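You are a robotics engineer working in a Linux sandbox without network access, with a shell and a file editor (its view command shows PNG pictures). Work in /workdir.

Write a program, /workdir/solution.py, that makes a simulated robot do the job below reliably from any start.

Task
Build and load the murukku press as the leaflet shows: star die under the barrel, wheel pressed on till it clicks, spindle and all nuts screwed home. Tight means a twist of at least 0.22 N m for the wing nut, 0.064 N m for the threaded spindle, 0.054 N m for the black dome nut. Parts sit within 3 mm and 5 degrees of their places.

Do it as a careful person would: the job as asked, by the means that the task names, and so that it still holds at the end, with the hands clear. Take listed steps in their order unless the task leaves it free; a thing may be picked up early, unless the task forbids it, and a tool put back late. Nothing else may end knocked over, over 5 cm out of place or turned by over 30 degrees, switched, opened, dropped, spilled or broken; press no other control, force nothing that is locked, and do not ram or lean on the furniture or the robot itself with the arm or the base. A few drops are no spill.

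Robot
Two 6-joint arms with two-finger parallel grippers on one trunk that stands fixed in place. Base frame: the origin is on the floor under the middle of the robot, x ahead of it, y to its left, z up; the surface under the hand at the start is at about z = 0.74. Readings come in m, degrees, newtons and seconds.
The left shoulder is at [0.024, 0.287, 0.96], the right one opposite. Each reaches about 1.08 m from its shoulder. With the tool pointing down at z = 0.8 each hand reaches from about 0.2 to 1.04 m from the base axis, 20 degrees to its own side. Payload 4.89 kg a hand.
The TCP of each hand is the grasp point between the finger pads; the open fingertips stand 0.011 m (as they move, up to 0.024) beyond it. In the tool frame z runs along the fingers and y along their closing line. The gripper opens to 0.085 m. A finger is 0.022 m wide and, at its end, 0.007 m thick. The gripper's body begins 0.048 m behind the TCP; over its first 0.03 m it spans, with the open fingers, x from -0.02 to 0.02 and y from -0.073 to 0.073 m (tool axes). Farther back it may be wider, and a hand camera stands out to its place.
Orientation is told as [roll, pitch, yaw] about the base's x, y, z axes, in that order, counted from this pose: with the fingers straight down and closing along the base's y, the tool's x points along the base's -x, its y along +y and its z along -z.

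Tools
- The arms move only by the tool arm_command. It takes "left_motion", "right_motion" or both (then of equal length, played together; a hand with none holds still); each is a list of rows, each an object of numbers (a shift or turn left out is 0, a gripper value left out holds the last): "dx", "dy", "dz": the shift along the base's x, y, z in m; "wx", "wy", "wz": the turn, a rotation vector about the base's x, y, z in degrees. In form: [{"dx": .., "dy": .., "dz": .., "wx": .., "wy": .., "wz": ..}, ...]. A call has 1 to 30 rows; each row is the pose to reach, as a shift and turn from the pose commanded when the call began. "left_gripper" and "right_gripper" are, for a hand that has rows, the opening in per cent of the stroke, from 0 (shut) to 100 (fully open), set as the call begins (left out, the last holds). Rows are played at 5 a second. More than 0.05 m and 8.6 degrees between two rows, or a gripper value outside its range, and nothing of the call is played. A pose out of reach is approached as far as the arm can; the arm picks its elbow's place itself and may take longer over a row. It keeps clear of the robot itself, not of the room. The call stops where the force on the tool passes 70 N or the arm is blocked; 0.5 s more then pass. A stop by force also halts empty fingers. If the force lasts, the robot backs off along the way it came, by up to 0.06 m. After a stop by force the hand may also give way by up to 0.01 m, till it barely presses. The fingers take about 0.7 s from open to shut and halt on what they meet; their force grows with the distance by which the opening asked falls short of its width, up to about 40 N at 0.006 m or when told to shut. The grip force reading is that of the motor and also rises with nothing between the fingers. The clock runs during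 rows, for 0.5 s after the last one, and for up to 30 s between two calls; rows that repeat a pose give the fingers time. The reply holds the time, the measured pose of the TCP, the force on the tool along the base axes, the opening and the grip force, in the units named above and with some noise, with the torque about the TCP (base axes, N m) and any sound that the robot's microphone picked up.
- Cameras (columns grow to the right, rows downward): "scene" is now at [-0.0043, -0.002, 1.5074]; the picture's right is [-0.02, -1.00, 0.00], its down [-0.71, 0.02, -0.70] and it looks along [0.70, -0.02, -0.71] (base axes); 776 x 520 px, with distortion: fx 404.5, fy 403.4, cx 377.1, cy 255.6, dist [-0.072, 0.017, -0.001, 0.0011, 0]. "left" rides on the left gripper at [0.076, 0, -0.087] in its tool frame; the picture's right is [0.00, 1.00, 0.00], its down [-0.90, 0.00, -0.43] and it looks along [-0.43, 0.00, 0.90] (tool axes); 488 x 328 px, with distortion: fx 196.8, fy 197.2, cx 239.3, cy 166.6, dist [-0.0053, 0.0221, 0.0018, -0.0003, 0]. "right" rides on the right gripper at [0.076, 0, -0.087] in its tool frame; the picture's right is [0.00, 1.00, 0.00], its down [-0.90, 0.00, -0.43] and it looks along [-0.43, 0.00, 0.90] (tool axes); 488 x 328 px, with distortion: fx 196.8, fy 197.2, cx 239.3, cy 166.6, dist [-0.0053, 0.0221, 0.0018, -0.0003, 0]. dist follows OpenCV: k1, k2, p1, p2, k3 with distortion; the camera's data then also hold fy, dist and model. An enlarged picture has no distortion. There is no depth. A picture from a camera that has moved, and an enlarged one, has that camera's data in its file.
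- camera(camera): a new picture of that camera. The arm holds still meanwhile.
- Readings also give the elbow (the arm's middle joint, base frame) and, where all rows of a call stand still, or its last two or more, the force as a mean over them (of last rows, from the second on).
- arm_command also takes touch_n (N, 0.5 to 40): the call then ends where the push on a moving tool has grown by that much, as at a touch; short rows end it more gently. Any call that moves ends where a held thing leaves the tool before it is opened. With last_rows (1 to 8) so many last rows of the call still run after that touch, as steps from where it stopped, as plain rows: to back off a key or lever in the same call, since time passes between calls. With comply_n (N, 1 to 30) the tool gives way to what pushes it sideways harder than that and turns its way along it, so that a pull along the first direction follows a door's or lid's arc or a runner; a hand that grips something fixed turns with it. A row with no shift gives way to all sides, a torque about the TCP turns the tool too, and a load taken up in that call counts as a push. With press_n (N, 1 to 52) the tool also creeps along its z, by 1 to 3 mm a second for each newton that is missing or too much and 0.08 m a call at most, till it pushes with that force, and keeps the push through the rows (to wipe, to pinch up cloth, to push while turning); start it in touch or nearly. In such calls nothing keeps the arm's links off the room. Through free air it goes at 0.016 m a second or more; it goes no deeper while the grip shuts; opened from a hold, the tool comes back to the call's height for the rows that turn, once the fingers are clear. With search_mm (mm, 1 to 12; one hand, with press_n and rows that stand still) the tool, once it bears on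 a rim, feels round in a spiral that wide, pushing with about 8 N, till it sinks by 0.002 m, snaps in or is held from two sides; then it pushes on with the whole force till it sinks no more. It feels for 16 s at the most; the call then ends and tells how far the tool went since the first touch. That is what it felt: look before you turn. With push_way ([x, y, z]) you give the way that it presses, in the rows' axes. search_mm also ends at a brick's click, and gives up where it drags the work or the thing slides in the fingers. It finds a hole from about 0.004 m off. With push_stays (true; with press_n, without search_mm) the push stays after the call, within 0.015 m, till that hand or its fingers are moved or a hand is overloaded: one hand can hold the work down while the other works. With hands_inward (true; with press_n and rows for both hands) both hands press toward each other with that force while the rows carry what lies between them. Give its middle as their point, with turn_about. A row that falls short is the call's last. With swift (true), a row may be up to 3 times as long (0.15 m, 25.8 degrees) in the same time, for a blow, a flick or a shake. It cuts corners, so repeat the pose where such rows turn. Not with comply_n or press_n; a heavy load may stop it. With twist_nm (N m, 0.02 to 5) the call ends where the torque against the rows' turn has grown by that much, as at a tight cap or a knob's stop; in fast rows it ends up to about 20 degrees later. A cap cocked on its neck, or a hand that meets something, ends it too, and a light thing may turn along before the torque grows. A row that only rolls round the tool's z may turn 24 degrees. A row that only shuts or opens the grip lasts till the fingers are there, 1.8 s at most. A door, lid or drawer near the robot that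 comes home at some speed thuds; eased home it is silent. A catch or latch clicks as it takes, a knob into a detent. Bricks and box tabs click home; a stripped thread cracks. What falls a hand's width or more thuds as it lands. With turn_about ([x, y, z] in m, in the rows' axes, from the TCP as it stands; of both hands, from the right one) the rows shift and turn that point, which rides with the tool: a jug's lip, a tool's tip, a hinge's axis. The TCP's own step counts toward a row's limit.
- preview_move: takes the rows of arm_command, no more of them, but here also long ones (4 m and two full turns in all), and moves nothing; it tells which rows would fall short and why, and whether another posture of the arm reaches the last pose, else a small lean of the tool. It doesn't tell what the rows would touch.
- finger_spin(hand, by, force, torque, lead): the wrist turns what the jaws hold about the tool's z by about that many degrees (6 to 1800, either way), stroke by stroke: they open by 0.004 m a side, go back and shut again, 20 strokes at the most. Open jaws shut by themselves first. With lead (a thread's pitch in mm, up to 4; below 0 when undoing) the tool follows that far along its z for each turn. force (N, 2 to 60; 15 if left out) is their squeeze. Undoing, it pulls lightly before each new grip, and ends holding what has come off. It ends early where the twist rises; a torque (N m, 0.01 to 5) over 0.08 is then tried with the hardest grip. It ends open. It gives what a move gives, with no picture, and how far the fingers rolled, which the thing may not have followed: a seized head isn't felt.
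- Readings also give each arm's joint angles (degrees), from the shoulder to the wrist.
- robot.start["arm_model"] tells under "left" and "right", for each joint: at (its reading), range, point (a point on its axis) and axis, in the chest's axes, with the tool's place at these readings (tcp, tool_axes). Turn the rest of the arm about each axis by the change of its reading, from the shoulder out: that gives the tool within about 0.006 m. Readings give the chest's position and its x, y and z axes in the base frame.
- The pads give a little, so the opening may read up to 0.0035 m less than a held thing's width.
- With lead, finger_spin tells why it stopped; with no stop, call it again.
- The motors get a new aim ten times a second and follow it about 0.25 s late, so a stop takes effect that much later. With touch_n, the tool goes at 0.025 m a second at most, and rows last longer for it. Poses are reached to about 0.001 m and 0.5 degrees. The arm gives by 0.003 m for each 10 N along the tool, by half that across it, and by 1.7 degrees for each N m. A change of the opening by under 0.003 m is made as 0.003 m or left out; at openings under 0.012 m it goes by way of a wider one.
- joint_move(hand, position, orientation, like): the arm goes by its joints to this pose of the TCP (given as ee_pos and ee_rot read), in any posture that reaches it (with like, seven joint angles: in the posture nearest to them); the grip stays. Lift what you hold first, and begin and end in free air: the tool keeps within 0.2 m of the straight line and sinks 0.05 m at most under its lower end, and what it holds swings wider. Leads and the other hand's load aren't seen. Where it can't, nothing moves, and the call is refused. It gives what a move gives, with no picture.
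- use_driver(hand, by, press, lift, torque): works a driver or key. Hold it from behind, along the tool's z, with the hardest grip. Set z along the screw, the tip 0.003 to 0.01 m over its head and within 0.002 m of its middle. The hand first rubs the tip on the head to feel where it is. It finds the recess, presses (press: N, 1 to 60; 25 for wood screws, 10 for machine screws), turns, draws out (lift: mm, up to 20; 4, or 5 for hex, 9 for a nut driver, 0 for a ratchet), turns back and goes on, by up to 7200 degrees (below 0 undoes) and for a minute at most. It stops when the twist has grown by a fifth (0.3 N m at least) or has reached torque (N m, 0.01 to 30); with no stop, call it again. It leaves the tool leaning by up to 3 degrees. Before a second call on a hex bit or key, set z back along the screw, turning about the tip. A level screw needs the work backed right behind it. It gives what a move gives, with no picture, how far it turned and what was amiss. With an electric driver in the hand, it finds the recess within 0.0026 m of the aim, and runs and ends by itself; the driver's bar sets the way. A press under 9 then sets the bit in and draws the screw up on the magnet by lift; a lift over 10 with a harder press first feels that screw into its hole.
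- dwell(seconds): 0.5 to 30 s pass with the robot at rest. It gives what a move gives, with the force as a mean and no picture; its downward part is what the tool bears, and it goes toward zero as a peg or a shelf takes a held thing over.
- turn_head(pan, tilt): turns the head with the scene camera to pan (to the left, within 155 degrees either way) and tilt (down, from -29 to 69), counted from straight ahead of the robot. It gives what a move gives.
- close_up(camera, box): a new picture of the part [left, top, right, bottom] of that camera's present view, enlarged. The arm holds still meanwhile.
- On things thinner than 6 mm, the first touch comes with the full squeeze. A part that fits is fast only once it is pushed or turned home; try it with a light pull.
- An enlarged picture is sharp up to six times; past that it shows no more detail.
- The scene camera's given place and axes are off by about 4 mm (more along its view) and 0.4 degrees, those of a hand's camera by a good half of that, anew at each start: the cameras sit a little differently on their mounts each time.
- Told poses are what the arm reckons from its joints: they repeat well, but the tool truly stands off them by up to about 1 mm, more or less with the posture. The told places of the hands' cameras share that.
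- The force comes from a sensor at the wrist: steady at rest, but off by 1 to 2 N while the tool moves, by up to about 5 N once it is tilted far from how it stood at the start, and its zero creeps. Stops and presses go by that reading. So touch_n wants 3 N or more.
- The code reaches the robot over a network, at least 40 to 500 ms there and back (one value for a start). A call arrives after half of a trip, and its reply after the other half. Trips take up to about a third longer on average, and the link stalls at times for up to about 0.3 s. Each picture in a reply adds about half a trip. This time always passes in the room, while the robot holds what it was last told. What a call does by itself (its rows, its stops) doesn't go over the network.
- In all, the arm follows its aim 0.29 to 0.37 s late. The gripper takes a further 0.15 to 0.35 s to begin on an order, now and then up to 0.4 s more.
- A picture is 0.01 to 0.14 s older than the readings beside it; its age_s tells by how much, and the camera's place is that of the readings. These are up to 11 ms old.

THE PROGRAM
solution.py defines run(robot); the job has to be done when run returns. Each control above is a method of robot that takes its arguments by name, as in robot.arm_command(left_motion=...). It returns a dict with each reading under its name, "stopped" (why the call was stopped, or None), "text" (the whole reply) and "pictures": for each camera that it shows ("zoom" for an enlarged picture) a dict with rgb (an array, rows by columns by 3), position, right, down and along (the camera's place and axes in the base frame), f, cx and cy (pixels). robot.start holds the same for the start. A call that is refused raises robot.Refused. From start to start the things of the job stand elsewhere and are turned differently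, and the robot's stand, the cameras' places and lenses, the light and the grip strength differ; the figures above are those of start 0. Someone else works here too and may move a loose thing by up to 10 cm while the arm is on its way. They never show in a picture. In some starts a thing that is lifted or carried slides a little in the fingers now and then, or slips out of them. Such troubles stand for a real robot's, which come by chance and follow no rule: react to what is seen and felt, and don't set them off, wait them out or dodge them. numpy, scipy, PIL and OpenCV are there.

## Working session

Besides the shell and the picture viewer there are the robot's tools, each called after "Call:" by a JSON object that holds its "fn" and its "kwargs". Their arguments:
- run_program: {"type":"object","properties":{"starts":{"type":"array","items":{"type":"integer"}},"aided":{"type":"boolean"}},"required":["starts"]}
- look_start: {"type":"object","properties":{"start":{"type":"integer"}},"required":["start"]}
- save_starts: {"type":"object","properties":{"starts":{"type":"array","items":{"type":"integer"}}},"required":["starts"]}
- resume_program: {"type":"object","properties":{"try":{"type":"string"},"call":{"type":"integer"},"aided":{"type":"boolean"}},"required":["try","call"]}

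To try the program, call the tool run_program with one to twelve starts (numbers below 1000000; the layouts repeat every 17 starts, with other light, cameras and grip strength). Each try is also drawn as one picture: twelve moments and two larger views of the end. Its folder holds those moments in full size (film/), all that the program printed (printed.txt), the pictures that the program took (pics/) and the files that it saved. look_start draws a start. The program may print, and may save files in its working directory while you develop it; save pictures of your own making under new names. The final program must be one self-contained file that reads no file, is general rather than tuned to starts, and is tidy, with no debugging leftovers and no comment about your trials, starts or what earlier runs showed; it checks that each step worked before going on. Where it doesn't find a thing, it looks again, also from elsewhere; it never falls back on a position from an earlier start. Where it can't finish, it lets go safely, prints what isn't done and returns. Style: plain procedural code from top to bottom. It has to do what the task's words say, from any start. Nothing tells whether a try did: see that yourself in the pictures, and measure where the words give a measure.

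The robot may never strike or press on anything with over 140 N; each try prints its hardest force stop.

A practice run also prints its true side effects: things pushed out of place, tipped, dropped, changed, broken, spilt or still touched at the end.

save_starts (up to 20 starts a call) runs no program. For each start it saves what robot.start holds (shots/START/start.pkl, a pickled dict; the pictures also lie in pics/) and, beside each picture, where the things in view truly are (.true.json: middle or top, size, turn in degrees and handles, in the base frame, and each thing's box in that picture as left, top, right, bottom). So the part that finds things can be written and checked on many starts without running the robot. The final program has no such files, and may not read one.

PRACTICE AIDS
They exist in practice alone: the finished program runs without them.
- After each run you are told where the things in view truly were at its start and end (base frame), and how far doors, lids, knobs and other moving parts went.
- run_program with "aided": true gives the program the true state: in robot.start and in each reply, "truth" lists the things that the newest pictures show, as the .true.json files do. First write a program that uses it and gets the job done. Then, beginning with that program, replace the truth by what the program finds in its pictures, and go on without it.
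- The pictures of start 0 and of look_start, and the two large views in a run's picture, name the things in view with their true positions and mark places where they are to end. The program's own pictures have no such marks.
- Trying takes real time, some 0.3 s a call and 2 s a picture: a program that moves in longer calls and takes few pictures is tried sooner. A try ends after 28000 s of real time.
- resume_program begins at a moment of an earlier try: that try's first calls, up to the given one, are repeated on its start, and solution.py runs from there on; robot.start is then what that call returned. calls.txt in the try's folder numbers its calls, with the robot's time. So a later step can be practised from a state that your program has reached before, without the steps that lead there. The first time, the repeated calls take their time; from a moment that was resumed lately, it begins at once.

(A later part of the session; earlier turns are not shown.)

```bash
cd /workdir; cat src/f_move.py src/g_look.py
```

```text
# ---------------------------------------------------------------- moving

class Trouble(Exception):
    """Something didn't go as it should."""


class DeadEnd(Trouble):
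    """Trouble that another try won't mend."""


PARKED = {"left": shift(0.42, 0.55, 1.12) @ DOWN, "right": shift(0.42, -0.55, 1.12) @ DOWN}
ROW_KEYS = ("dx", "dy", "dz", "wx", "wy", "wz")
AMPLE, ARM_GIVE, LEEWAY = 20 * MM, 0.3 * MM, 12


def tool_of(cell, hand):
    T = shift(*cell.now[hand + "_ee_pos"])
    T[:3, :3] = Rotation.from_euler("xyz", cell.now[hand + "_ee_rot"], degrees=True).as_matrix()
    return T @ DOWN


def width_of(cell, hand):
    return cell.now[hand + "_width"]


def play(cell, hand, poses, width=None, **options):
    """One call of the arm through these poses; gives the reason for a stop, if there was one."""
    start = cell.aim[hand]
    rows = (np.r_[pose[:3, 3] - start[:3, 3], turn_between(start, pose)] for pose in poses)
    options[hand + "_motion"] = [dict(zip(ROW_KEYS, map(float, row))) for row in rows]
    if width is not None:
        options[hand + "_gripper"] = float(np.interp(width / MM, (0, 20.8, 43.2, 85.3), (0, 25, 50, 100)))
    try:
        cell.now = cell.robot.arm_command(**options)
    except cell.robot.Refused as refusal:
        cell.aim[hand] = tool_of(cell, hand)
        raise Trouble(f"a move was refused ({refusal})")
    cell.heard += str(cell.now.get("heard") or "")
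    if cell.held and "left the tool" in cell.now["text"]:
        cell.held.lost = True
    tool = tool_of(cell, hand)
    short = "out of reach" in cell.now["text"] and np.linalg.norm(tool[:3, 3] - poses[-1][:3, 3]) > 2 * MM
    if cell.now["stopped"] or short or "search_mm" in options:
        cell.aim[hand] = tool
    elif "press_n" in options:
        cell.aim[hand] = moved_to(poses[-1], (*poses[-1][:2, 3], tool[2, 3] - ARM_GIVE * options["press_n"]))
    else:
        cell.aim[hand] = poses[-1]
    return cell.now["stopped"]


def follow(cell, hand, poses, width=None, **options):
    for first in range(0, len(poses), 30):
        stop = play(cell, hand, poses[first:first + 30], None if first else width, **options)
        if stop:
            return stop
    return None


def part_way(A, B, share):
    return shift(*share * (B[:3, 3] - A[:3, 3])) @ turned_about(A, A[:3, 3], share * turn_between(A, B))


def straight(A, B, step, degrees=6):
    """Poses along the straight way from A to B."""
    count = int(max(np.linalg.norm(B[:3, 3] - A[:3, 3]) / step, np.linalg.norm(turn_between(A, B)) / degrees)) + 1
    return [part_way(A, B, share) for share in np.arange(1, count + 1) / count]


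def slide(cell, hand, *goals, step=12 * MM, **options):
    """Moves straight to each of the goals in turn."""
    corners = [cell.aim[hand], *goals]
    return follow(cell, hand, [pose for A, B in zip(corners, goals) for pose in straight(A, B, step) + [B]], **options)


def set_width(cell, hand, width):
    play(cell, hand, [cell.aim[hand]], width)


def obstacles(cell, without=()):
    clouds = [apply(thing.pose, KINDS[thing.name].cloud) for thing in cell.things if not any(
        thing is other for other in without)]
    return cKDTree(np.concatenate([cell.fixed] + clouds), balanced_tree=False, compact_nodes=False)


def clearance(cell, tree, hand, tool, width, load=np.zeros((0, 3))):
    """The room to spare round the arm, its gripper and the points of its load; below 0 it won't do."""
    q = joints_for(hand, tool, LEEWAY)
    if q is None:
        return -1.0
    frames = arm_frames(hand, q)
    elbow, wrist, centre = (T[:3, 3] for T in frames[1:4])
    side = frames[0][:3, 1] * (1 if hand == "right" else -1)
    knee = wrist + WRIST_SIDE * side
    links = [(elbow, wrist), (wrist - 0.02 * side, knee), (knee + 0.2 * (knee - centre), centre),
             (centre - 0.02 * tool[:3, 2], centre + 0.07 * tool[:3, 2])]
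    groups = [(apply(tool, np.concatenate([apply(frame, FINGER_POINTS) for frame in finger_frames(width)])), 1.6 * MM),
              (apply(tool, BODY_POINTS), 9 * MM), (apply(tool, load), 1.6 * MM),
              (np.concatenate([between(a, b, 0.03) for a, b in links]), 60 * MM)]
    room = min(np.min(points[:, 2] - ground(cell, points, margin), initial=1) - margin for points, margin in groups)
    for points, margin in groups:
        if room > 0 and len(points):
            room = min(room, tree.query(points, distance_upper_bound=margin + min(room, AMPLE))[0].min() - margin)
    return min(room, AMPLE)


def leg(hand, A, B):
    """Poses close together from A to B, turning as the joints would, and straight if the arm's reach allows."""
    start, end = joints_for(hand, A, LEEWAY), joints_for(hand, B, LEEWAY)
    count = int(max(np.linalg.norm(B[:3, 3] - A[:3, 3]) / (10 * MM), np.abs(end - start).sum() / 3.4)) + 1
    shares = np.arange(1, count + 1) / count
    swung = [arm_frames(hand, start + share * (end - start))[-1] for share in shares]
    direct = [moved_to(T, A[:3, 3] + share * (B[:3, 3] - A[:3, 3])) for T, share in zip(swung, shares)]
    return direct if all(joints_for(hand, T) is not None for T in direct[::3]) else swung


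def raised(hand, tool, height, front=None):
    """The tool at this height, drawn back to the front line if one is given, and as far as its reach needs."""
    home = unit((sided(hand, shift(*SHOULDER))[:3, 3] - tool[:3, 3]) * (1, 1, 0))
    x, y, _ = tool[:3, 3]
    poses = (moved_to(tool, (min(x, front or x), y, height) + back * home) for back in np.arange(0, 0.2, 0.02))
    return next((pose for pose in poses if joints_for(hand, pose) is not None), tool)


def rows_along(start, legs):
    """Thins the poses of the legs out to rows, with a pause at each corner."""
    rows = [start]
    for poses in legs:
        for pose, after in zip(poses, poses[1:]):
            if (np.linalg.norm(after[:3, 3] - rows[-1][:3, 3]) > 40 * MM
                    or np.linalg.norm(turn_between(rows[-1], after)) > 7):
                rows.append(pose)
        rows += [poses[-1]] * 2
    return rows[1:]


def travel(cell, hand, goal, width=None):
    """Takes the hand, with what it holds, to the goal by the shortest way that keeps clear of everything."""
    other = HANDS[hand == "left"]
    if goal is not PARKED[hand] and np.linalg.norm(tool_of(cell, other)[:3, 3] - PARKED[other][:3, 3]) > 0.02:
        travel(cell, other, PARKED[other])
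    start, held = tool_of(cell, hand), cell.held if cell.held and cell.held.hand == hand else None
    if joints_for(hand, start, LEEWAY) is None or joints_for(hand, goal, LEEWAY) is None:
        raise Trouble("a pose is out of reach")
    tree = obstacles(cell, [held.thing] if held else [])
    load = apply(inverse(held.grasp), KINDS[held.thing.name].sparse) if held else np.zeros((0, 3))
    opening = max(width_of(cell, hand), width or 0)
    ends = min(clearance(cell, tree, hand, pose, opening, load) for pose in (start, goal))
    routes = [[start, goal]]
    for rise in (0, 0.03, 0.07, 0.12, 0.18):
        height, front = max(start[2, 3], goal[2, 3]) + rise, cell.base[0, 3] - 0.16
        up, over = (raised(hand, pose, height) for pose in (start, goal))
        before = [raised(hand, pose, height, front) for pose in (start, goal)]
        routes += [[start, up, over, goal], [start, up, *before, over, goal]]
    best = (np.inf, None)
    for route in routes:
        corners = [B for A, B in zip([None] + route, route) if A is None or not np.allclose(A, B, atol=1e-5)]
        cost = sum(np.linalg.norm(B[:3, 3] - A[:3, 3]) + 0.02 for A, B in zip(corners, corners[1:]))
        legs = [leg(hand, A, B) for A, B in zip(corners, corners[1:])] if cost < best[0] else []
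        for pose in itertools.chain(*legs):
            room = clearance(cell, tree, hand, pose, opening, load)
            cost += np.inf if room < min(ends - MM, 0) else 0.1 * (1 - max(room, 0) / AMPLE) ** 2
            if cost >= best[0]:
                break
        best = min(best, (cost, legs), key=lambda pair: pair[0])
    if best[1] is None:
        raise Trouble("there is no clear way for the arm")
    stop = follow(cell, hand, rows_along(start, best[1]), width) if best[1] else None
    if stop:
        raise Trouble(f"the arm was stopped on its way ({stop})")
    cell.aim[hand] = part_way(cell.aim[hand], tool_of(cell, hand), 0.5)


# ---------------------------------------------------------------- looking

HAND_PICTURE = {"f": 197.0, "centre": np.array([239.3, 166.6]), "rgb": np.zeros((328, 488, 0))}


def box_round(view, points):
    """The part of the view, in its proportions, that shows these points."""
    size = np.array(view["rgb"].shape[1::-1]) - 1
    pixels = np.clip(project(view, points), 0, size)
    half = size / 2 * np.clip(np.max(np.ptp(pixels, axis=0) / size), 1 / 6, 1)
    middle = np.clip((pixels.min(0) + pixels.max(0)) / 2, half, size - half)
    return [int(round(value)) for value in (*(middle - half), *(middle + half))]


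def gripper_blocks(tool, width):
    return [(FINGER, tool @ frame) for frame in finger_frames(width)]


def photo(cell, hand, points, without=None):
    """An enlarged picture of the points from the hand's camera."""
    tool = tool_of(cell, hand)
    frame = box_round(HAND_PICTURE | {"eye": tool @ CAMERA @ cell.lens[hand]}, points)
    picture = cell.robot.close_up(camera=hand, box=frame)["pictures"]["zoom"]
    return make_view(picture, cell.lens[hand], gripper_blocks(tool, width_of(cell, hand))) | {"hand": hand}


def around(point, size):
    return point + size * unit(grid(1, 1, 1, 1))


def calibrate(cell, hand):
    """Finds roughly how the camera sits on its mount, from where it sees the open finger pads."""
    if width_of(cell, hand) < STROKE - MM:
        set_width(cell, hand, STROKE)
    tool = tool_of(cell, hand)
    views = [photo(cell, hand, around(apply(tool, MM * np.array([5, side * 46, -8])), 27 * MM)) | {"blocks": []}
             for side in SIDES]
    guesses = [tool @ shift(z=z * MM) for z in range(-6, 7, 2)]
    seen, _, share = locate(views, PAD_EDGES, guesses, grid(7, 6, 1, 0.5), 0.4 * MM, 5, (2, 2, 3, 0.2, 0.2, 0.2),
                            CAMERA)
    if share < 0.6:
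        raise Trouble(f"the {hand} camera doesn't show its fingers")
    cell.lens[hand] = inverse(views[0]["eye"]) @ tool @ inverse(seen) @ views[0]["eye"]
    return [(view | {"eye": view["eye"] @ cell.lens[hand]}, PAD_EDGES, tool) for view in views]


def adjust(cell, pads, views):
    """Fits the base's pose and both cameras' mounts together to the pictures of the pads and of the base."""
    def corrected(view, x):
        return view | {"eye": view["eye"] @ nudge(x[6:12] if view["hand"] == "left" else x[12:])}

    def scenes(x):
        return [(corrected(view, x), *rest) for view, *rest in pads + [(view, BASE, cell.base @ nudge(x)) for view in views]]

    x, _ = refine(scenes, (4, 4, 4, 0.1, 0.1, 0.5) + (2, 2, 2, 0.4, 0.4, 0.4) * 2, (8, 6, 4, 3, 3, 2, 2, 2))
    cell.base = cell.base @ nudge(x)
    cell.lens = {"left": cell.lens["left"] @ nudge(x[6:12]), "right": cell.lens["right"] @ nudge(x[12:])}
    note_fixtures(cell)
    return [corrected(view, x) for view in views]


def scene_view(cell, points=None):
    picture = cell.robot.camera(camera="scene")["pictures"]["scene"]
    if points is not None:
        picture = cell.robot.close_up(camera="scene", box=box_round(make_view(picture), points))["pictures"]["zoom"]
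    return make_view(picture)


def find_base(cell, mat_height):
    """The green base and the leaflet's stand, as the head sees them."""
    view = scene_view(cell, [(x, y, mat_height) for x in (0.5, 1.1) for y in (-0.55, 0.55)])
    _, _, stats, middles = cv2.connectedComponentsWithStats(colour_mask(view, "green").astype(np.uint8))
    for patch in np.argsort(-stats[1:, 4])[:4] + 1:
        point = at_height(view, middles[patch], mat_height + 20 * MM) - 20 * MM * Z
        guesses = [shift(*point) @ turn(Z, yaw) for yaw in range(-45, 46, 5)]
        base, _, share = locate([view], BASE, guesses, grid(30, 30, 0, 2), 2 * MM, 3, (5, 5, 1, 0.1, 0.1, 4))
        if share > 0.5:
            cell.base = base
            view = scene_view(cell, apply(base, [(0.1, -0.5, 0), (0.1, 0.6, 0), (0.45, 0.6, 0.3)]))
            guesses = [base @ shift(0.2, y, -0.009) @ turn(Z, yaw) @ turn(Y, 32)
                       for y in (-0.25, 0, 0.25) for yaw in range(-30, 31, 5)]
            cell.leaflet = locate([view], LEAFLET, guesses, grid(100, 140, 0, 5), 5 * MM, 6, (10, 10, 0.1, 0.1, 3, 5))[0]
            return True
    return False


def note_fixtures(cell):
    cell.fixed = np.r_[apply(cell.base, surface(BASE + HOLDERS, 2 * MM)), apply(cell.leaflet, surface(LEAFLET_ROOM, 7 * MM))]


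def take_bearings(cell):
    for pan in (None, 0, 25, -25):
        if pan is not None:
            cell.now = cell.robot.turn_head(pan=pan, tilt=45)
        if find_base(cell, TABLE_HEIGHT + BOARD_THICKNESS):
            return note_fixtures(cell)
    raise Trouble("the base of the press isn't to be seen")


def survey(cell, back=0.135, height=0.33, stations=(0.42, 0.14)):
    """Both hands fly over the board; gives their pictures."""
    views = []
    for hand, side in zip(HANDS, SIDES):
        for y in side * np.array(stations):
            spot = apply(cell.base, (-back, y, height))
            poses = (moved_to(turn(Y, -lean) @ DOWN, spot) for lean in range(4, 50, 4))
            travel(cell, hand, next(pose for pose in poses if joints_for(hand, pose) is not None), STROKE)
            for ends in ((-0.28, -0.04), (-0.1, 0.2)):
                views.append(photo(cell, hand, apply(cell.base, [(x, y + dy, 0) for x in ends for dy in (-0.2, 0.2)])))
    return views


def viewpoints(cell, hand, points, without, yaw):
    """Two poses from which the hand's camera sees the points well, and from different sides."""
    middle, tree, blocks = points.mean(0), obstacles(cell), scenery(cell, without)
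    choices = []
    for slant, side in [(8, 180)] + list(itertools.product((22, 38), (180, 140, 220, 100, 260, 50, 310))):
        way = (turn(Z, side) @ turn(Y, slant))[:3, 2]
        shown = np.mean(in_sight(blocks, points, middle + 0.3 * way))
        for distance, lean in itertools.product((0.23, 0.28, 0.34, 0.42), (-10, 0, 10, 20, 30)):
            tool = turn(Y, -lean) @ turn(Z, yaw) @ DOWN
            tool = moved_to(tool, middle + distance * way - (tool @ CAMERA)[:3, 3])
            u, v = project(HAND_PICTURE | {"eye": tool @ CAMERA}, middle)
            if (80 < u < 400 and 55 < v < 190 and joints_for(hand, tool) is not None
                    and clearance(cell, tree, hand, tool, STROKE) > 12 * MM):
                choices.append((shown - 1.5 * distance - 0.001 * abs(side - 180), way, tool))
                break
    pairs = [(a[0] + b[0] + 0.02 * min(angle(a[1], b[1]), 32), a[2], b[2]) for a, b in itertools.combinations(choices, 2)]
    if not pairs:
        raise Trouble("there is no place to look from")
    here = tool_of(cell, hand)[:3, 3]
    return sorted(max(pairs, key=lambda pair: pair[0])[1:], key=lambda tool: np.linalg.norm(tool[:3, 3] - here))


def nearer_hand(cell, point):
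    """The hand on the point's side; near the middle, the one that is at work."""
    busy = [hand for hand in HANDS if np.linalg.norm(tool_of(cell, hand)[:3, 3] - PARKED[hand][:3, 3]) > 0.02]
    return busy[0] if busy and abs(point[1]) < 0.08 else HANDS[int(point[1] < 0)]


def two_views(cell, points, size, without=None, hand=None, yaw=0):
    middle = points.mean(0)
    hand, views = hand or nearer_hand(cell, middle), []
    for tool in viewpoints(cell, hand, points, without, yaw):
        travel(cell, hand, tool, STROKE)
        view = photo(cell, hand, around(middle, size))
        views.append(view | {"blocks": view["blocks"] + scenery(cell, without)})
    return views


def views_of(cell, thing, margin=14 * MM):
    part = KINDS[thing.name]
    points = apply(thing.pose, part.sparse[::len(part.sparse) // 40])
    return prepared(two_views(cell, points, 1.15 * part.radius + margin, thing), part, middle_of(thing))


def read_slots(views, die):
    """Notes whether a steel die has slots rather than holes, and lays its y axis along them."""
    span = MM * np.arange(-16, 16.1, 0.25)
    floor = apply(die.pose, np.dstack([*np.meshgrid(span, span), np.full((len(span),) * 2, 3 * MM)]))
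    view = max(views, key=lambda view: unit(view["eye"][:3, 3] - die.pose[:3, 3]) @ die.pose[:3, 2])
    gy, gx = np.gradient(sample(view["tone"], project(view, floor)).mean(2))
    inside = np.hypot(*np.meshgrid(span, span)) < 16 * MM
    grain = np.sum((gx + 1j * gy)[inside] ** 2) / np.sum((gx ** 2 + gy ** 2)[inside])
    die.slotted = abs(grain) > 0.5
    die.pose = die.pose @ turn(Z, np.degrees(np.angle(grain)) / 2)


def read_tab(views, pan):
    """The pan is nearly square: its black tab tells which way round it lies."""
    shape = KINDS[pan.name].shape
    poses = [locate(views, shape, [pan.pose @ turn(Z, yaw)], grid(3, 3, 2, 1), MM, 1, (2, 2, 1, 1, 1, 2))[0]
             for yaw in (0, 90, 180, 270)]
    pan.pose = max(poses, key=lambda pose: agreement(views, shape[1:2], pose)[0])


def read_ends(views, thing, expected):
    """Tells which way up a die or the barrel is (the barrel's foot is chamfered outside and its mouth inside);
    the way that is expected counts for a little."""
    part = KINDS[thing.name]
    ways = [locate(views, part.shape, [pose], grid(3, 3, 3, 0.5), 0.5 * MM, 1, (2, 2, 2, 1, 1, 1))
            for pose in (thing.pose, flipped(part, thing.pose))]
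    thing.pose = max(ways, key=lambda fit: fit[1] + 20 * fit[0][:3, 2] @ expected)[0]


def possible(cell, views, thing, pose):
    """Whether the part could be at this pose: in no other's place, sunk in nothing, well in sight and of its colour."""
    part, points = KINDS[thing.name], apply(pose, KINDS[thing.name].sparse) + 4.5 * MM * Z
    twins = [middle_of(other) for other in cell.things if other.name == thing.name and other is not thing]
    free = in_sight(the_press(cell), points, points + 0.1 * MM) & (points[:, 2] > ground(cell, points))
    shown = max(np.mean(in_sight(view["blocks"], points, view["eye"][:3, 3]) & in_picture(view, points)) for view in views)
    return (all(np.linalg.norm(twin - apply(pose, part.middle)) > 5 * MM for twin in twins) and free.mean() > 0.88
            and shown > 0.45 and (pose[2, 2] > 0 or thing.name != "catch pan") and colour_share(views, part, pose) > 0.3 * part.fill)


def fit_tumbled(cell, views, thing):
    """The best fit of a part that may lie any way round and on anything: (pose, score, share), or None."""
    part, clean = KINDS[thing.name], [unexplained(view) for view in views]
    grain = max(part.radius / MM / 15, 1.5)
    rough = [pose for rise in (-14 * MM, 14 * MM) for pose in fits(
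        clean, part.shape, tumbled_poses(cell, part, middle_of(thing) + rise * Z), grid(30, 30, 14, grain), grain * MM, 4)]
    turns = np.array([turned_about(np.eye(4), part.middle, axis / MM) for axis in grid(14, 14, 7 * bool(part.spin), 7)])
    fine = [locate(clean, part.shape, pose @ turns, grain * grid(3, 3, 4, 0.5), grain * MM / 2.5, 2)
            for pose in rough + [flipped(part, pose) for pose in rough]]
    for pose, _, _ in sorted(fine, key=lambda fit: -fit[1]):
        if possible(cell, views, thing, pose):
            return locate(views, part.shape, pose @ turns, grid(2, 2, 2, 0.5), 0.6 * MM, 3)
    return None


def inspect(cell, thing, fallen=False):
    """Measures a loose part from close by; False if it isn't where it was thought to be."""
    part, views = KINDS[thing.name], views_of(cell, thing, (14 + 16 * fallen) * MM)
    guesses, expected = resting_poses(cell, part, middle_of(thing), 6) + [thing.pose], thing.pose[:3, 2] * thing.placed
    pose, _, share = locate(views, part.shape, guesses, grid(10, 10, 2, 1), MM, 8, (3, 3, 0.7, 2, 2, 5))
    share *= possible(cell, views, thing, pose)
    if fallen or share < part.clear + 0.1:
        other = fit_tumbled(cell, views, thing)
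        pose, _, share = other if other and other[2] > max(share + 0.04, part.clear + 0.08) else (pose, None, share)
    if share < part.clear:
        return False
    thing.pose = flipped(part, pose) if part.either_way and pose[:3, 2] @ (Z - 0.3 * X) < 0 else pose
    if thing.name == "catch pan":
        read_tab(views, thing)
    if thing.name == "barrel" or part.shape is DIE:
        read_ends(views, thing, expected)
    level = settled(cell, part, thing.pose)
    thing.level = level is not None
    if thing.level:
        pose = locate(views, part.shape, [level], grid(4, 4, 1, 0.5), 0.6 * MM, 1, (2, 2, 0.5, 0.01, 0.01, 2))[0]
        thing.pose = moved_to(pose, (*pose[:2, 3], (level[2, 3] + pose[2, 3]) / 2))
    if thing.name == "steel die":
        read_slots(views, thing)
    return True


def search_board(cell, name, **flight):
    spot_parts(cell, survey(cell, **flight))


def search_press(cell, name):
    """Looks for a part that has fallen on the press: it is where its colour shows from all sides."""
    part = KINDS[name]
    points, votes = apply(cell.base @ shift(z=0.09), grid(88, 176, 88, 4)), 0
    alike = [(KINDS[thing.name].shape, thing.pose) for thing in cell.things if KINDS[thing.name].colour == part.colour]
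    alike += [(STUDS, cell.base)] * (part.colour == "steel") + [(LEAFLET, cell.leaflet)]
    for hand in HANDS:
        for view in two_views(cell, apply(cell.base, MM * circle(60, DECK_TOP + 5, 12)), 0.15, hand=hand):
            known = cv2.dilate(covered(view, alike + view["blocks"][:2]), disc(view, points.mean(0), 5 * MM))
            mask = cv2.GaussianBlur(np.float32(colour_mask(view, part.colour) > known), (0, 0),
                                    0.4 * part.radius / pixel_size(view, points.mean(0)))
            votes += np.sqrt(sample(np.pad(mask, 1), project(view, points.reshape(45, -1, 3)) + 1)).ravel()
    votes *= np.minimum(obstacles(cell).query(points)[0], points[:, 2] - cell.base[2, 3]) < part.radius + 4 * MM
    for _ in range(3):
        point = points[np.argmax(votes)]
        votes[np.linalg.norm(points - point, axis=1) < part.radius + 10 * MM] = 0
        thing = loose(name, shift(*point - part.middle))
        L('press', rel(shift(*point)))
        if inspect(cell, thing, fallen=True):
            return cell.things.insert(0, thing)


def find(cell, name):
    """A loose part of this kind, freshly measured. One that isn't in its place is searched for."""
    searches = [(search_board, {}), (search_press, {}),
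                (search_board, {"back": 0.04, "height": 0.31, "stations": (0.5, 0.27, 0.04)}),
                (search_board, {"back": 0.24, "height": 0.3, "stations": (0.33, 0.05)})]
    cell.mistaken = []
    for _ in range(25):
        while missing(cell, name) and searches:
            search, flight = searches.pop(0)
            search(cell, name, **flight)
        thing = next((thing for thing in cell.things if thing.name == name and not thing.fitted), None)
        if thing is None:
            break
        before = middle_of(thing)
        if not inspect(cell, thing):
            forget(cell, thing)
            cell.mistaken.append((name, before))
        elif np.linalg.norm(middle_of(thing) - before) < 14 * MM:
            return thing
    raise DeadEnd(f"the {name} isn't to be found")


def get_ready(cell):
    """Measures the cameras, the base and all the parts that can be seen."""
    pads = []
    for hand in HANDS:
        pads += calibrate(cell, hand)
        follow(cell, hand, rows_along(tool_of(cell, hand), [leg(hand, tool_of(cell, hand), PARKED[hand])]))
    take_bearings(cell)
    wide, close = survey(cell), []
    cell.base = locate(wide, BASE, [cell.base], grid(12, 12, 9, 1.5), 1.3 * MM, 1, (4, 4, 4, 0.1, 0.1, 1))[0]
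    note_fixtures(cell)
    for hand, yaw in (("right", 0), ("right", -110), ("left", 0), ("left", 110)):
        views = two_views(cell, apply(cell.base, MM * circle(40, DECK_TOP + 5, 12)), 0.1, hand=hand, yaw=yaw)
        close += [view | {"blocks": view["blocks"][:2]} for view in views]
    cell.base = locate(close, BASE, [cell.base], grid(3, 3, 4, 1), MM, 1, (3, 3, 3, 0.1, 0.1, 0.5))[0]
    spot_parts(cell, adjust(cell, pads, wide + close)[:len(wide)])
```

```bash
cd /workdir; cat src/h_handle.py src/i_screw.py
```

```text
# ---------------------------------------------------------------- planning grasps

ANY_TILT, SMALL_TILT = range(0, 181, 5), range(0, 31, 5)
BACK_OFF, SHORT_BACK_OFF, RELEASE_GAP = 45 * MM, 22 * MM, 7 * MM


def seat(pose, yaws=ALL_ROUND, entry=0, drop=0, slack=1.5, tilts=SMALL_TILT, grips=None, way_in=None, thread=None,
         back_off=BACK_OFF):
    """A place for a part. It comes by the points of way_in, is guided over the last entry mm and is let go
    drop mm above the place, or up to slack mm higher; tilts are the allowed angles between the fingers and its axis."""
    return SimpleNamespace(pose=pose, yaws=yaws, entry=entry * MM, drop=drop * MM, slack=slack * MM, tilts=tilts,
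                           grips=grips, thread=thread, back_off=back_off,
                           way_in=MM * np.array(way_in or [(0, 0, entry + 35), (0, 0, entry + 7)]))


def grasps(part, place):
    """(cost, tool pose on the part, width, bite), cheapest first."""
    found = []
    for (rank, (point, width, bite, sides)), tilt in itertools.product(enumerate(part.grips[:place.grips]), place.tilts):
        for way, aside, side in itertools.product(SIDES[:1 + (tilt > 0)], (0, 4, -4)[:1 + 2 * (tilt > 0)], sides):
            grasp = shift(*MM * np.array(point)) @ turn(Z, side) @ turn(Y, way * tilt) @ DOWN
            found.append((tilt / 25 + 0.5 * rank + abs(aside) / 20,
                          grasp @ shift(aside * MM, 0, bite * MM - fingertip(width * MM)), width * MM, bite * MM))
    return sorted(found, key=lambda choice: choice[0])


def pinch(points):
    """Where pads that end at z = 0 and close along y meet these points: the lowest and highest y, and how far
    from square they bear; None if that won't hold."""
    outside = np.hypot(np.maximum(np.abs(points[:, 0]) - 5.5 * MM, 0), np.maximum(points[:, 2] + 5.5 * MM, 0)) - 5.5 * MM
    near, wider = points[outside < -1.5 * MM], points[outside < 1.5 * MM]
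    if not len(near) or not 6 * MM < np.ptp(near[:, 1]) < 65 * MM:
        return None
    low, high = near[:, 1].min(), near[:, 1].max()
    one, other = (near[np.abs(near[:, 1] - side) < 0.4 * MM][:, ::2] for side in (low, high))
    skew = np.linalg.norm(np.max([one.min(0) - other.max(0), other.min(0) - one.max(0), (0, 0)], 0)) / (high - low)
    slope = max(low - wider[:, 1].min(), wider[:, 1].max() - high) / (3 * MM)
    return (low, high, skew + slope) if skew + slope < 0.3 else None


def rough_grasps(part, pose):
    """Grasps across the part just as it lies, which do for moving it to a better place."""
    points, found = apply(pose, part.cloud), []
    for yaw, lean, cant in itertools.product(range(0, 360, 10), (0, 20, -20, 40, -40), (0, 15, -15, 30, -30)):
        frame = shift(*apply(pose, part.middle)) @ turn(Z, yaw) @ turn(X, cant) @ turn(Y, lean) @ DOWN
        local = apply(inverse(frame), points)
        for aside, bite in itertools.product(MM * np.array([0, 5, -5, 10, -10]), MM * np.array([6, 3, 0])):
            if contact := pinch(local - (aside, 0, bite)):
                low, high, skew = contact
                grasp = inverse(pose) @ frame @ shift(aside, (low + high) / 2, bite - fingertip(high - low))
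                found.append((6 * skew + (abs(lean) + abs(cant)) / 60 + (abs(aside) - bite) / (10 * MM), grasp, high - low, 0))
    return sorted(found, key=lambda choice: choice[0])


def awkwardness(cell, tree, hand, stations):
    """How ill the arm suits these (tool, width) pairs; infinite if one of them won't do."""
    joints = [joints_for(hand, tool) for tool, _ in stations]
    if any(q is None for q in joints):
        return np.inf
    room = AMPLE
    for tool, width in stations:
        room = min(room, clearance(cell, tree, hand, tool, width))
        if room < 0:
            return np.inf
    return (0.6 * max(1 - room / (5 * MM), 0) + max(1 - min(q[2] for q in joints) / 25, 0)
            + max(joints[0][4] - 138, 0) / 8 + 0.3 * (joints[0][5] / 170) ** 4 + 0.5 * (angle(stations[0][0][:3, 2], -Z) / 45) ** 2)


def taking(cell, tree, hand, thing, tool, width, opening):
    """The awkwardness of reaching for a part and lifting it."""
    back = BACK_OFF if thing.lift else SHORT_BACK_OFF
    stations = [(tool, width)] + [(tool @ shift(z=-share * back), opening) for share in (0, 0.3, 0.6, 1)]
    return awkwardness(cell, tree, hand, stations + [(shift(z=thing.lift) @ tool, width)])


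def leaving(cell, tree, hand, place, tool, width):
    """The awkwardness of bringing a part to its seat, turning it there if it screws, and drawing back."""
    last = shift(z=place.drop - (place.thread.length if place.thread else 0)) @ tool
    stations = [(last, width)] + [(shift(*step) @ tool, width) for step in place.way_in]
    stations += [(last @ shift(z=-back), width + RELEASE_GAP) for back in np.linspace(0, place.back_off, 3)]
    stations += [(turned_about(shift(*place.way_in[-1]) @ tool, place.pose[:3, 3], place.pose[:3, 2], degrees), width)
                 for degrees in (-65, 65) if place.thread]
    return awkwardness(cell, tree, hand, stations)


def open_goals(cell, thing, seats, without=()):
    """The (seat, pose) pairs to which no loose part bars the way."""
    clouds = [apply(other.pose, KINDS[other.name].cloud) for other in cell.things
              if not other.fitted and not any(other is spared for spared in (thing, *without))]
    tree = cKDTree(np.concatenate(clouds + [np.zeros((1, 3))]))
    goals = [(place, place.pose @ turn(Z, yaw)) for place in seats for yaw in place.yaws]
    return [(place, goal) for place, goal in goals if all(
        tree.query(apply(goal, KINDS[thing.name].sparse) + step, distance_upper_bound=5 * MM)[0].min() > 4 * MM
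        for step in [*between(place.way_in[0], place.way_in[-1] * (1, 1, 0) + place.way_in[0] * Z, 15 * MM),
                     place.way_in[-1]])]


def failures(cell, tool):
    """How often a grasp much like this one has gone wrong."""
    return sum(np.linalg.norm(tool[:3, 3] - other[:3, 3]) < 15 * MM and np.abs(np.diag(tool.T @ other)[:3]).min() > 0.9
               for other in cell.failed)


def plan_move(cell, thing, seats, without=(), rough=False):
    """The best hand, grasp and seat for taking the part straight to one of the seats, or None."""
    part, tree, goals = KINDS[thing.name], obstacles(cell, [thing, *without]), open_goals(cell, thing, seats, without)
    own, known, best = cKDTree(part.cloud), {}, SimpleNamespace(cost=np.inf)

    def passes(grasp, opening):
        points = np.concatenate([apply(frame, FINGER_POINTS) for frame in finger_frames(opening)] + [BODY_POINTS])
        return all(own.query(apply(grasp @ shift(z=-back * MM), points), distance_upper_bound=2 * MM)[0].min() > 1.6 * MM
                   for back in (0, 12, 24))

    if not goals:
        return None
    for cost, grasp, width, bite in rough_grasps(part, thing.pose) if rough else grasps(part, seats[0]):
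        tool = thing.pose @ grasp
        if cost >= best.cost:
            break
        ends = [(place, goal) for place, goal in goals if goal[2] @ grasp[:, 2] < -0.4] if tool[2, 2] < -0.4 else []
        for hand, gap in itertools.product(HANDS if ends else (), (14 * MM, RELEASE_GAP)):
            so_far = cost + 0.4 * (gap == RELEASE_GAP) + 2 * failures(cell, tool)
            so_far += taking(cell, tree, hand, thing, tool, width, width + gap) if so_far < best.cost else 0
            for place, goal in ends if so_far < best.cost and passes(grasp, width + RELEASE_GAP) else ():
                key = (hand, id(place), width, tuple(np.round(goal @ grasp, 4).flat))
                if key not in known:
                    known[key] = leaving(cell, tree, hand, place, goal @ grasp, width)
                total = so_far + known[key]
                total += 0.1 * np.linalg.norm(turn_between(tool, goal @ grasp)) / 180 if total < best.cost else 0
                if total < best.cost:
                    best = SimpleNamespace(cost=total, thing=thing, hand=hand, grasp=grasp, width=width, bite=bite,
                                           opening=width + gap, place=place, goal=goal, aloft=False, lost=False, way_out=[])
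    return best if best.cost < np.inf else None


# ---------------------------------------------------------------- picking and placing

def view_of_part(cell, hand, thing, size):
    part = KINDS[thing.name]
    view = photo(cell, hand, around(middle_of(thing), part.radius + size))
    return view | {"blocks": view["blocks"] + scenery(cell, thing)}


def pick(cell, plan):
    """Goes to the part, makes sure that it is still there, grips it and lifts it."""
    thing, hand, part = plan.thing, plan.hand, KINDS[plan.thing.name]
    cell.failed.append(thing.pose @ plan.grasp)
    travel(cell, hand, thing.pose @ plan.grasp @ shift(z=-BACK_OFF), plan.opening)
    views = prepared([view_of_part(cell, hand, thing, 10 * MM)], part, middle_of(thing))
    pose, _, share = locate(views, part.shape, [thing.pose], grid(4, 4, 0, 0.5), 0.5 * MM, 1, (1.5, 1.5, 0.1, 0.1, 0.1, 1))
    if share < part.clear - 0.1:
        raise Trouble(f"the {thing.name} isn't where it was")
    thing.pose = pose
    tool = pose @ plan.grasp
    slide(cell, hand, tool @ shift(z=-0.7 * BACK_OFF), tool, step=5 * MM, touch_n=5)
    if np.linalg.norm(tool_of(cell, hand)[:3, 3] - tool[:3, 3]) > 2 * MM:
        slide(cell, hand, tool, step=3 * MM, touch_n=5)
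    if np.linalg.norm(tool_of(cell, hand)[:3, 3] - tool[:3, 3]) > 2.5 * MM:
        slide(cell, hand, tool @ shift(z=-BACK_OFF))
        raise Trouble(f"the fingers met something on their way to the {thing.name}")
    if plan.bite < 0:
        slide(cell, hand, tool @ shift(z=7.5 * MM), step=0.7 * MM, touch_n=3)
    off = inverse(tool) @ tool_of(cell, hand)
    plan.grasp = plan.grasp @ shift(off[0, 3], 0, off[2, 3]) @ turn(Y, turn_between(np.eye(4), off)[1])
    set_width(cell, hand, plan.width - part.give if part.give else 0)
    cell.held = plan
    check_grip(cell)
    thing.pose = held_pose(cell)
    plan.looks = view_of_part(cell, hand, thing, 18 * MM), thing.pose
    plan.aloft = True
    slide(cell, hand, shift(z=thing.lift) @ tool, step=8 * MM)
    check_grip(cell)
    cell.failed.pop()


def held_pose(cell):
    return tool_of(cell, cell.held.hand) @ inverse(cell.held.grasp)


def holds_something(cell):
    hand = cell.held.hand
    return not cell.held.lost and width_of(cell, hand) > 1.5 * MM and cell.now[hand + "_grasp_force"] > 1.5


def check_grip(cell):
    plan = cell.held
    surplus = width_of(cell, plan.hand) - plan.width + KINDS[plan.thing.name].give
    if not holds_something(cell) or not -5 * MM < surplus < 3 * MM:
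        raise Trouble(f"the fingers don't hold the {plan.thing.name}")


def has_slid(cell, view):
    """Whether the held part has moved in the hand's picture since it was gripped."""
    before, pose = cell.held.looks
    point, reach = pose[:3, 3], 15
    scale = max(0.3 * MM / pixel_size(before, point), 1)
    part, fingers = (cv2.dilate(covered(before, blocks), disc(before, point, 2.5 * MM))
                     for blocks in ([(KINDS[cell.held.thing.name].shape, pose)], before["blocks"][:2]))
    zoom = view["f"] / before["f"]
    tone = cv2.warpAffine(view["tone"], np.c_[zoom * np.eye(2), view["centre"] - zoom * before["centre"]],
                          part.shape[::-1], flags=cv2.WARP_INVERSE_MAP | cv2.INTER_LINEAR, borderMode=cv2.BORDER_REPLICATE)
    old, new = edge_field(before, scale), edge_field(before | {"tone": tone}, scale)
    old *= cv2.resize(np.float32(part > fingers), old.shape[1::-1])[..., None]
    match = cv2.matchTemplate(np.pad(new, ((reach, reach), (reach, reach), (0, 0))), old, cv2.TM_CCORR)
    moved = np.linalg.norm(np.array(np.unravel_index(match.argmax(), match.shape)) - reach)
    L(f'slid {moved * scale * pixel_size(before, point) / MM:.1f} {match.max() / np.sum(old * old):.2f} {match[reach, reach] / np.sum(old * old):.2f}')
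    return moved * scale * pixel_size(before, point) > MM and match.max() > 1.15 * match[reach, reach]


def sight(cell):
    """One picture shows whether the part has slid in the fingers, and how far the press is off its noted place."""
    plan = cell.held
    plan.thing.pose = held_pose(cell)
    view = view_of_part(cell, plan.hand, plan.thing, 18 * MM)
    if has_slid(cell, view):
        raise Trouble(f"the {plan.thing.name} has slid in the fingers")
    view["blocks"].append((KINDS[plan.thing.name].shape, plan.thing.pose))
    x, _ = refine(lambda x: [(view | {"eye": shift(*-x * MM) @ view["eye"]}, *item) for item in the_press(cell)],
                  (1, 1, 0.4), (8, 6, 4, 3, 2))
    L('base off',x)
    return x * MM


def height_over(cell, goal):
    """How high the held part is above this pose."""
    return held_pose(cell)[2, 3] - goal[2, 3]


def sink(cell, goal, depth, force):
    """Lowers the held part straight down to depth above the goal; whether it got there."""
    hand, enough = cell.held.hand, max(depth, 0) + cell.held.place.slack
    if height_over(cell, goal) > enough:
        slide(cell, hand, shift(z=depth - height_over(cell, goal)) @ cell.aim[hand], step=4 * MM, touch_n=force)
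        check_grip(cell)
    return height_over(cell, goal) <= enough


def feel_way_in(cell, goal, depth):
    """The held part has landed on a rim. The hand feels round for the hole; the spindle, which would swing
    in the fingers, is lifted and tried again close by."""
    hand = cell.held.hand
    if cell.held.thing.name != "spindle":
        play(cell, hand, [cell.aim[hand]] * 3, press_n=8, search_mm=5, push_way=[0, 0, -1])
        return sink(cell, goal, depth, 10)
    landed = cell.aim[hand]
    across = turn(Z, heading(landed[:3, 1]))[:3, :3]
    for spot in ((0, 2.2), (0, -2.2), (2, 0), (-2, 0), (0, 4.4), (0, -4.4), (2, 3), (2, -3), (-2, -3), (-2, 3)):
        aside = MM * across @ (*spot, 0)
        slide(cell, hand, shift(z=4 * MM) @ cell.aim[hand], shift(*aside + 3 * MM * Z) @ landed)
        if sink(cell, goal, depth, 4):
            slide(cell, hand, shift(*-aside) @ cell.aim[hand], step=MM)
            return True
    return False


def lower(cell, goal):
    """Lowers the held part into its place."""
    hand, place = cell.held.hand, cell.held.place
    end = place.drop or -place.slack
    inside = max(place.entry - 5 * MM - place.slack, end)
    slide(cell, hand, shift(z=inside) @ goal @ cell.held.grasp, step=3 * MM, touch_n=4)
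    check_grip(cell)
    for depth, force in ((inside, 4), (end, 8)):
        if not (sink(cell, goal, depth, force) or place.entry and feel_way_in(cell, goal, depth)):
            raise Trouble(f"the {cell.held.thing.name} doesn't go in")


def let_go(cell):
    plan = cell.held
    set_width(cell, plan.hand, max(plan.width, width_of(cell, plan.hand)) + RELEASE_GAP)
    cell.held = None
    slide(cell, plan.hand, cell.aim[plan.hand] @ shift(z=-plan.place.back_off))


def bring(cell):
    """Carries the held part to just before its place, and gives the place as the hand's camera sees it."""
    plan = cell.held
    travel(cell, plan.hand, shift(*plan.place.way_in[0]) @ plan.goal @ plan.grasp)
    check_grip(cell)
    goal = shift(*sight(cell)) @ plan.goal
    way_in = [shift(*step) @ goal @ plan.grasp for step in plan.place.way_in]
    plan.way_out = way_in[::-1]
    if slide(cell, plan.hand, *way_in, step=8 * MM):
        raise Trouble(f"the {plan.thing.name} was stopped on its way in")
    return goal


def note_place(plan):
    """Notes that the part is where the plan takes it."""
    plan.thing.pose, plan.thing.placed = plan.goal, True
    plan.thing.lift = max(LIFT, plan.place.entry + 15 * MM)


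def put(cell):
    lower(cell, bring(cell))
    note_place(cell.held)
    let_go(cell)


def set_down(cell):
    """Lowers the held part onto a clear place till it touches."""
    plan = cell.held
    travel(cell, plan.hand, shift(*plan.place.way_in[0]) @ plan.goal @ plan.grasp)
    for _ in range(3):
        if height_over(cell, plan.goal) > 1.5 * MM:
            slide(cell, plan.hand, shift(z=-1.5 * MM) @ plan.goal @ plan.grasp, step=4 * MM, touch_n=4)
    note_place(plan)
    let_go(cell)


def seated(cell, thing):
    """Whether the part is seen to be where it was put. An empty barrel has the dough's outline, but shows brass;
    a die that rests on the rim of its ring leans but little."""
    part, wanted, views = KINDS[thing.name], thing.pose, views_of(cell, thing)
    pose, _, share = locate(views, part.shape, [wanted], grid(4, 4, 4, 0.7), 0.7 * MM, 1, (2, 2, 2, 3, 3, 3))
    off = apply(pose, part.middle) - middle_of(thing)
    L('seated?', thing.name, f'share {share:.2f} colour {colour_share(views, part, pose):.2f} brass {colour_share(views, part, pose, "brass"):.2f}', off/MM, f'{angle(pose[:3, 2], Z):.1f}')
    if share < 0.48 or thing.name == "dough" and colour_share(views, part, pose, "brass") > 0.6:
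        return False
    thing.pose = pose
    if thing.name == "steel die":
        read_slots(views, thing)
        if thing.slotted and abs(wrap(heading(thing.pose[:3, 0]) - heading(wanted[:3, 0]), 180)) > 4.5:
            return False
    return (np.linalg.norm(off[:2]) < 3.2 * MM and off[2] < 2.5 * MM
            and angle(pose[:3, 2], Z) < (2.2 if part.shape is DIE else 4.5))


# ---------------------------------------------------------------- screwing and pressing

def thread(pitch, torque, opening, winged=False, turns=6):
    """A thread of this pitch (mm), to be done up till the twist has grown by torque;
    between strokes the fingers open to opening (mm)."""
    return SimpleNamespace(pitch=pitch * MM, length=turns * pitch * MM, degrees=360 * turns, torque=torque,
                           opening=opening * MM, winged=winged)


def free_turn(plan, way):
    """How far the arm can turn the part from its goal, anticlockwise for way 1 and clockwise for -1."""
    goal = shift(*plan.place.way_in[-1]) @ plan.goal
    blocked = (a for a in range(5, 360, 5) if joints_for(plan.hand, goal @ turn(Z, way * a) @ plan.grasp) is None)
    return max(next(blocked, 360) - 10, 0)


def stroke(cell, screw, end, width=None, step=22, pause=0, **options):
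    """Turns the hand about the screw's axis till it stands at end (degrees clockwise). With the fingers
    shut it follows the thread down, and the turn is counted. Gives the reason for a stop."""
    plan, idle = cell.held, bool(width)
    step = step if angle(plan.grasp[:3, 2], -Z) < 1 else min(step, 8)

    def tool_at(degrees):
        turned = screw.turned + (0 if idle else degrees - screw.at)
        return screw.axis @ turn(Z, -degrees) @ shift(z=-min(screw.pitch * turned / 360, screw.length)) @ plan.grasp

    poses = [tool_at(degrees) for degrees in np.linspace(screw.at, end, int(abs(end - screw.at) / step) + 2)]
    stop = follow(cell, plan.hand, [cell.aim[plan.hand]] * (width is not None) + poses + poses[-1:] * pause, width, **options)
    tool = tool_of(cell, plan.hand)
    reached = wrap(heading(tool_at(0)[:3, 1]) - heading(tool[:3, 1]) - 170) + 170
    if idle and stop:
        raise Trouble(f"the hand was stopped while turning back ({stop})")
    if not idle:
        if not holds_something(cell):
            raise Trouble(f"the fingers don't hold the {plan.thing.name}")
        screw.axis = shift(*0.5 * (tool - tool_at(reached))[:2, 3]) @ screw.axis
        screw.turned += reached - screw.at
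        L('stroke', f'{reached:.0f} {screw.turned:.0f}', rel(tool @ inverse(plan.grasp)), stop and stop[:20], cell.now[plan.hand+'_torque'])
    screw.at = reached
    return stop


def has_taken(cell):
    """A light pull tells whether the thread holds the part."""
    hand = cell.held.hand
    slack, pulls = tool_of(cell, hand), []
    for rise in (0.8, 3.3):
        play(cell, hand, [shift(z=rise * MM) @ slack] * 4)
        pulls.append(-cell.now[hand + "_force"][2])
    L('pull', pulls)
    play(cell, hand, [slack] * 2)
    return pulls[1] - pulls[0] > 2.5


def start_thread(cell):
    """Sets the held part on its thread and turns it under a light push till the thread takes it."""
    plan = cell.held
    plan.goal = plan.goal @ turn(Z, free_turn(plan, 1))
    for _ in range(3):
        goal = bring(cell)
        lower(cell, goal)
        axis = moved_to(goal, (*held_pose(cell)[:2, 3], goal[2, 3]))
        screw = SimpleNamespace(**vars(plan.place.thread), axis=axis, at=0, turned=0)
        stroke(cell, screw, min(free_turn(plan, -1), 180), step=8, twist_nm=0.25, press_n=5, push_way=[0, 0, -1])
        if has_taken(cell):
            return screw
        slide(cell, plan.hand, shift(*plan.place.way_in[-1]) @ goal @ turn(Z, -screw.at) @ plan.grasp, step=5 * MM)
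    raise Trouble(f"the thread doesn't take the {plan.thing.name}")


def take_anew(cell, screw):
    """Lets go of a part that stands in its thread and takes it again, if the arm can do so more upright."""
    thing = cell.held.thing
    plan = plan_move(cell, thing, [seat(screw.axis, [0], way_in=[(0, 0, 0)], thread=screw, back_off=SHORT_BACK_OFF)])
    if plan and angle(plan.grasp[:3, 2], -Z) < angle(cell.held.grasp[:3, 2], -Z) - 4:
        let_go(cell)
        plan.goal = screw.axis = screw.axis @ turn(Z, free_turn(plan, 1))
        tool = screw.axis @ shift(z=-screw.pitch * screw.turned / 360) @ plan.grasp
        travel(cell, plan.hand, tool @ shift(z=-SHORT_BACK_OFF), screw.opening)
        slide(cell, plan.hand, tool, step=5 * MM)
        cell.held, screw.at = plan, 0


def twist_at(cell, screw, end, width=None):
    """Turns the hand to end and reads the twist there."""
    stroke(cell, screw, end, width, step=22 if width else 10, pause=3)
    return cell.now[cell.held.hand + "_torque"] @ screw.axis[:3, 2]


def turn_home(cell, screw):
    """Turns the part in quick strokes till it is nearly home, then step by step till the twist is well over the one
    that is wanted. On a round part the pads slide before the twist gets too great."""
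    span, near = free_turn(cell.held, -1), screw.degrees - 30
    lap, guard = (180, {"twist_nm": 0.2}) if screw.winged else (span, {})
    while screw.turned < near - 5:
        if screw.at > lap - 2:
            stroke(cell, screw, screw.at - lap, screw.opening)
        if stroke(cell, screw, min(lap, screw.at + near - screw.turned), 0, **guard):
            break
    while screw.turned < screw.degrees + 720:
        zero, twists = twist_at(cell, screw, screw.at % 180 if screw.winged else 0, screw.opening), [0, 0]
        set_width(cell, cell.held.hand, 0)
        while screw.at < span - 20:
            step = 20 if not screw.winged else 10 if twists[-1] < 0.07 else 4
            twists.append(twist_at(cell, screw, screw.at + step) - zero)
            L('twist', f'{screw.turned:.0f} {twists[-1]:.2f}')
            if (twists[-1] if screw.winged else np.median(twists[-3:])) > screw.torque:
                if screw.turned < screw.degrees - 270:
                    raise Trouble(f"the {cell.held.thing.name} has stuck before it is home")
                return
    raise Trouble(f"the {cell.held.thing.name} doesn't get tight")


def screw_in(cell):
    thing, screw = cell.held.thing, start_thread(cell)
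    thing.pose, thing.lift, cell.held.aloft = screw.axis, 0, False
    try:
        if not screw.winged:
            take_anew(cell, screw)
        turn_home(cell, screw)
    except Trouble as trouble:
        raise DeadEnd(trouble)
    thing.pose = screw.axis @ turn(Z, -screw.at) @ shift(z=-screw.length)
    let_go(cell)


def clicked(cell):
    return "snap" in cell.heard or "click" in cell.heard


def press_on(cell, plan):
    """The fingertips press on the wheel's hub, astride the spindle's end, till it clicks."""
    hand, gap, tool = plan.hand, 13 * MM, moved_to(plan.goal @ plan.grasp, (0, 0, 0))
    tips = apply(tool, np.concatenate([apply(frame, FINGER_POINTS) for frame in finger_frames(gap)]))
    lowest = tips[tips[:, 2] < tips[:, 2].min() + 0.5 * MM].mean(0)
    tool = moved_to(tool, apply(plan.thing.pose, (0, 0, 18 * MM)) - lowest)
    slide(cell, hand, shift(z=15 * MM) @ tool, width=gap)
    cell.heard = ""
    slide(cell, hand, shift(z=-3 * MM) @ tool, step=3 * MM, touch_n=4)
    for force in (22, 30, 38):
        if not clicked(cell):
            play(cell, hand, [cell.aim[hand]] * 8, press_n=force, push_way=[0, 0, -1])
    slide(cell, hand, shift(z=20 * MM) @ tool)
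    if not clicked(cell):
        raise Trouble("the wheel doesn't click")
```

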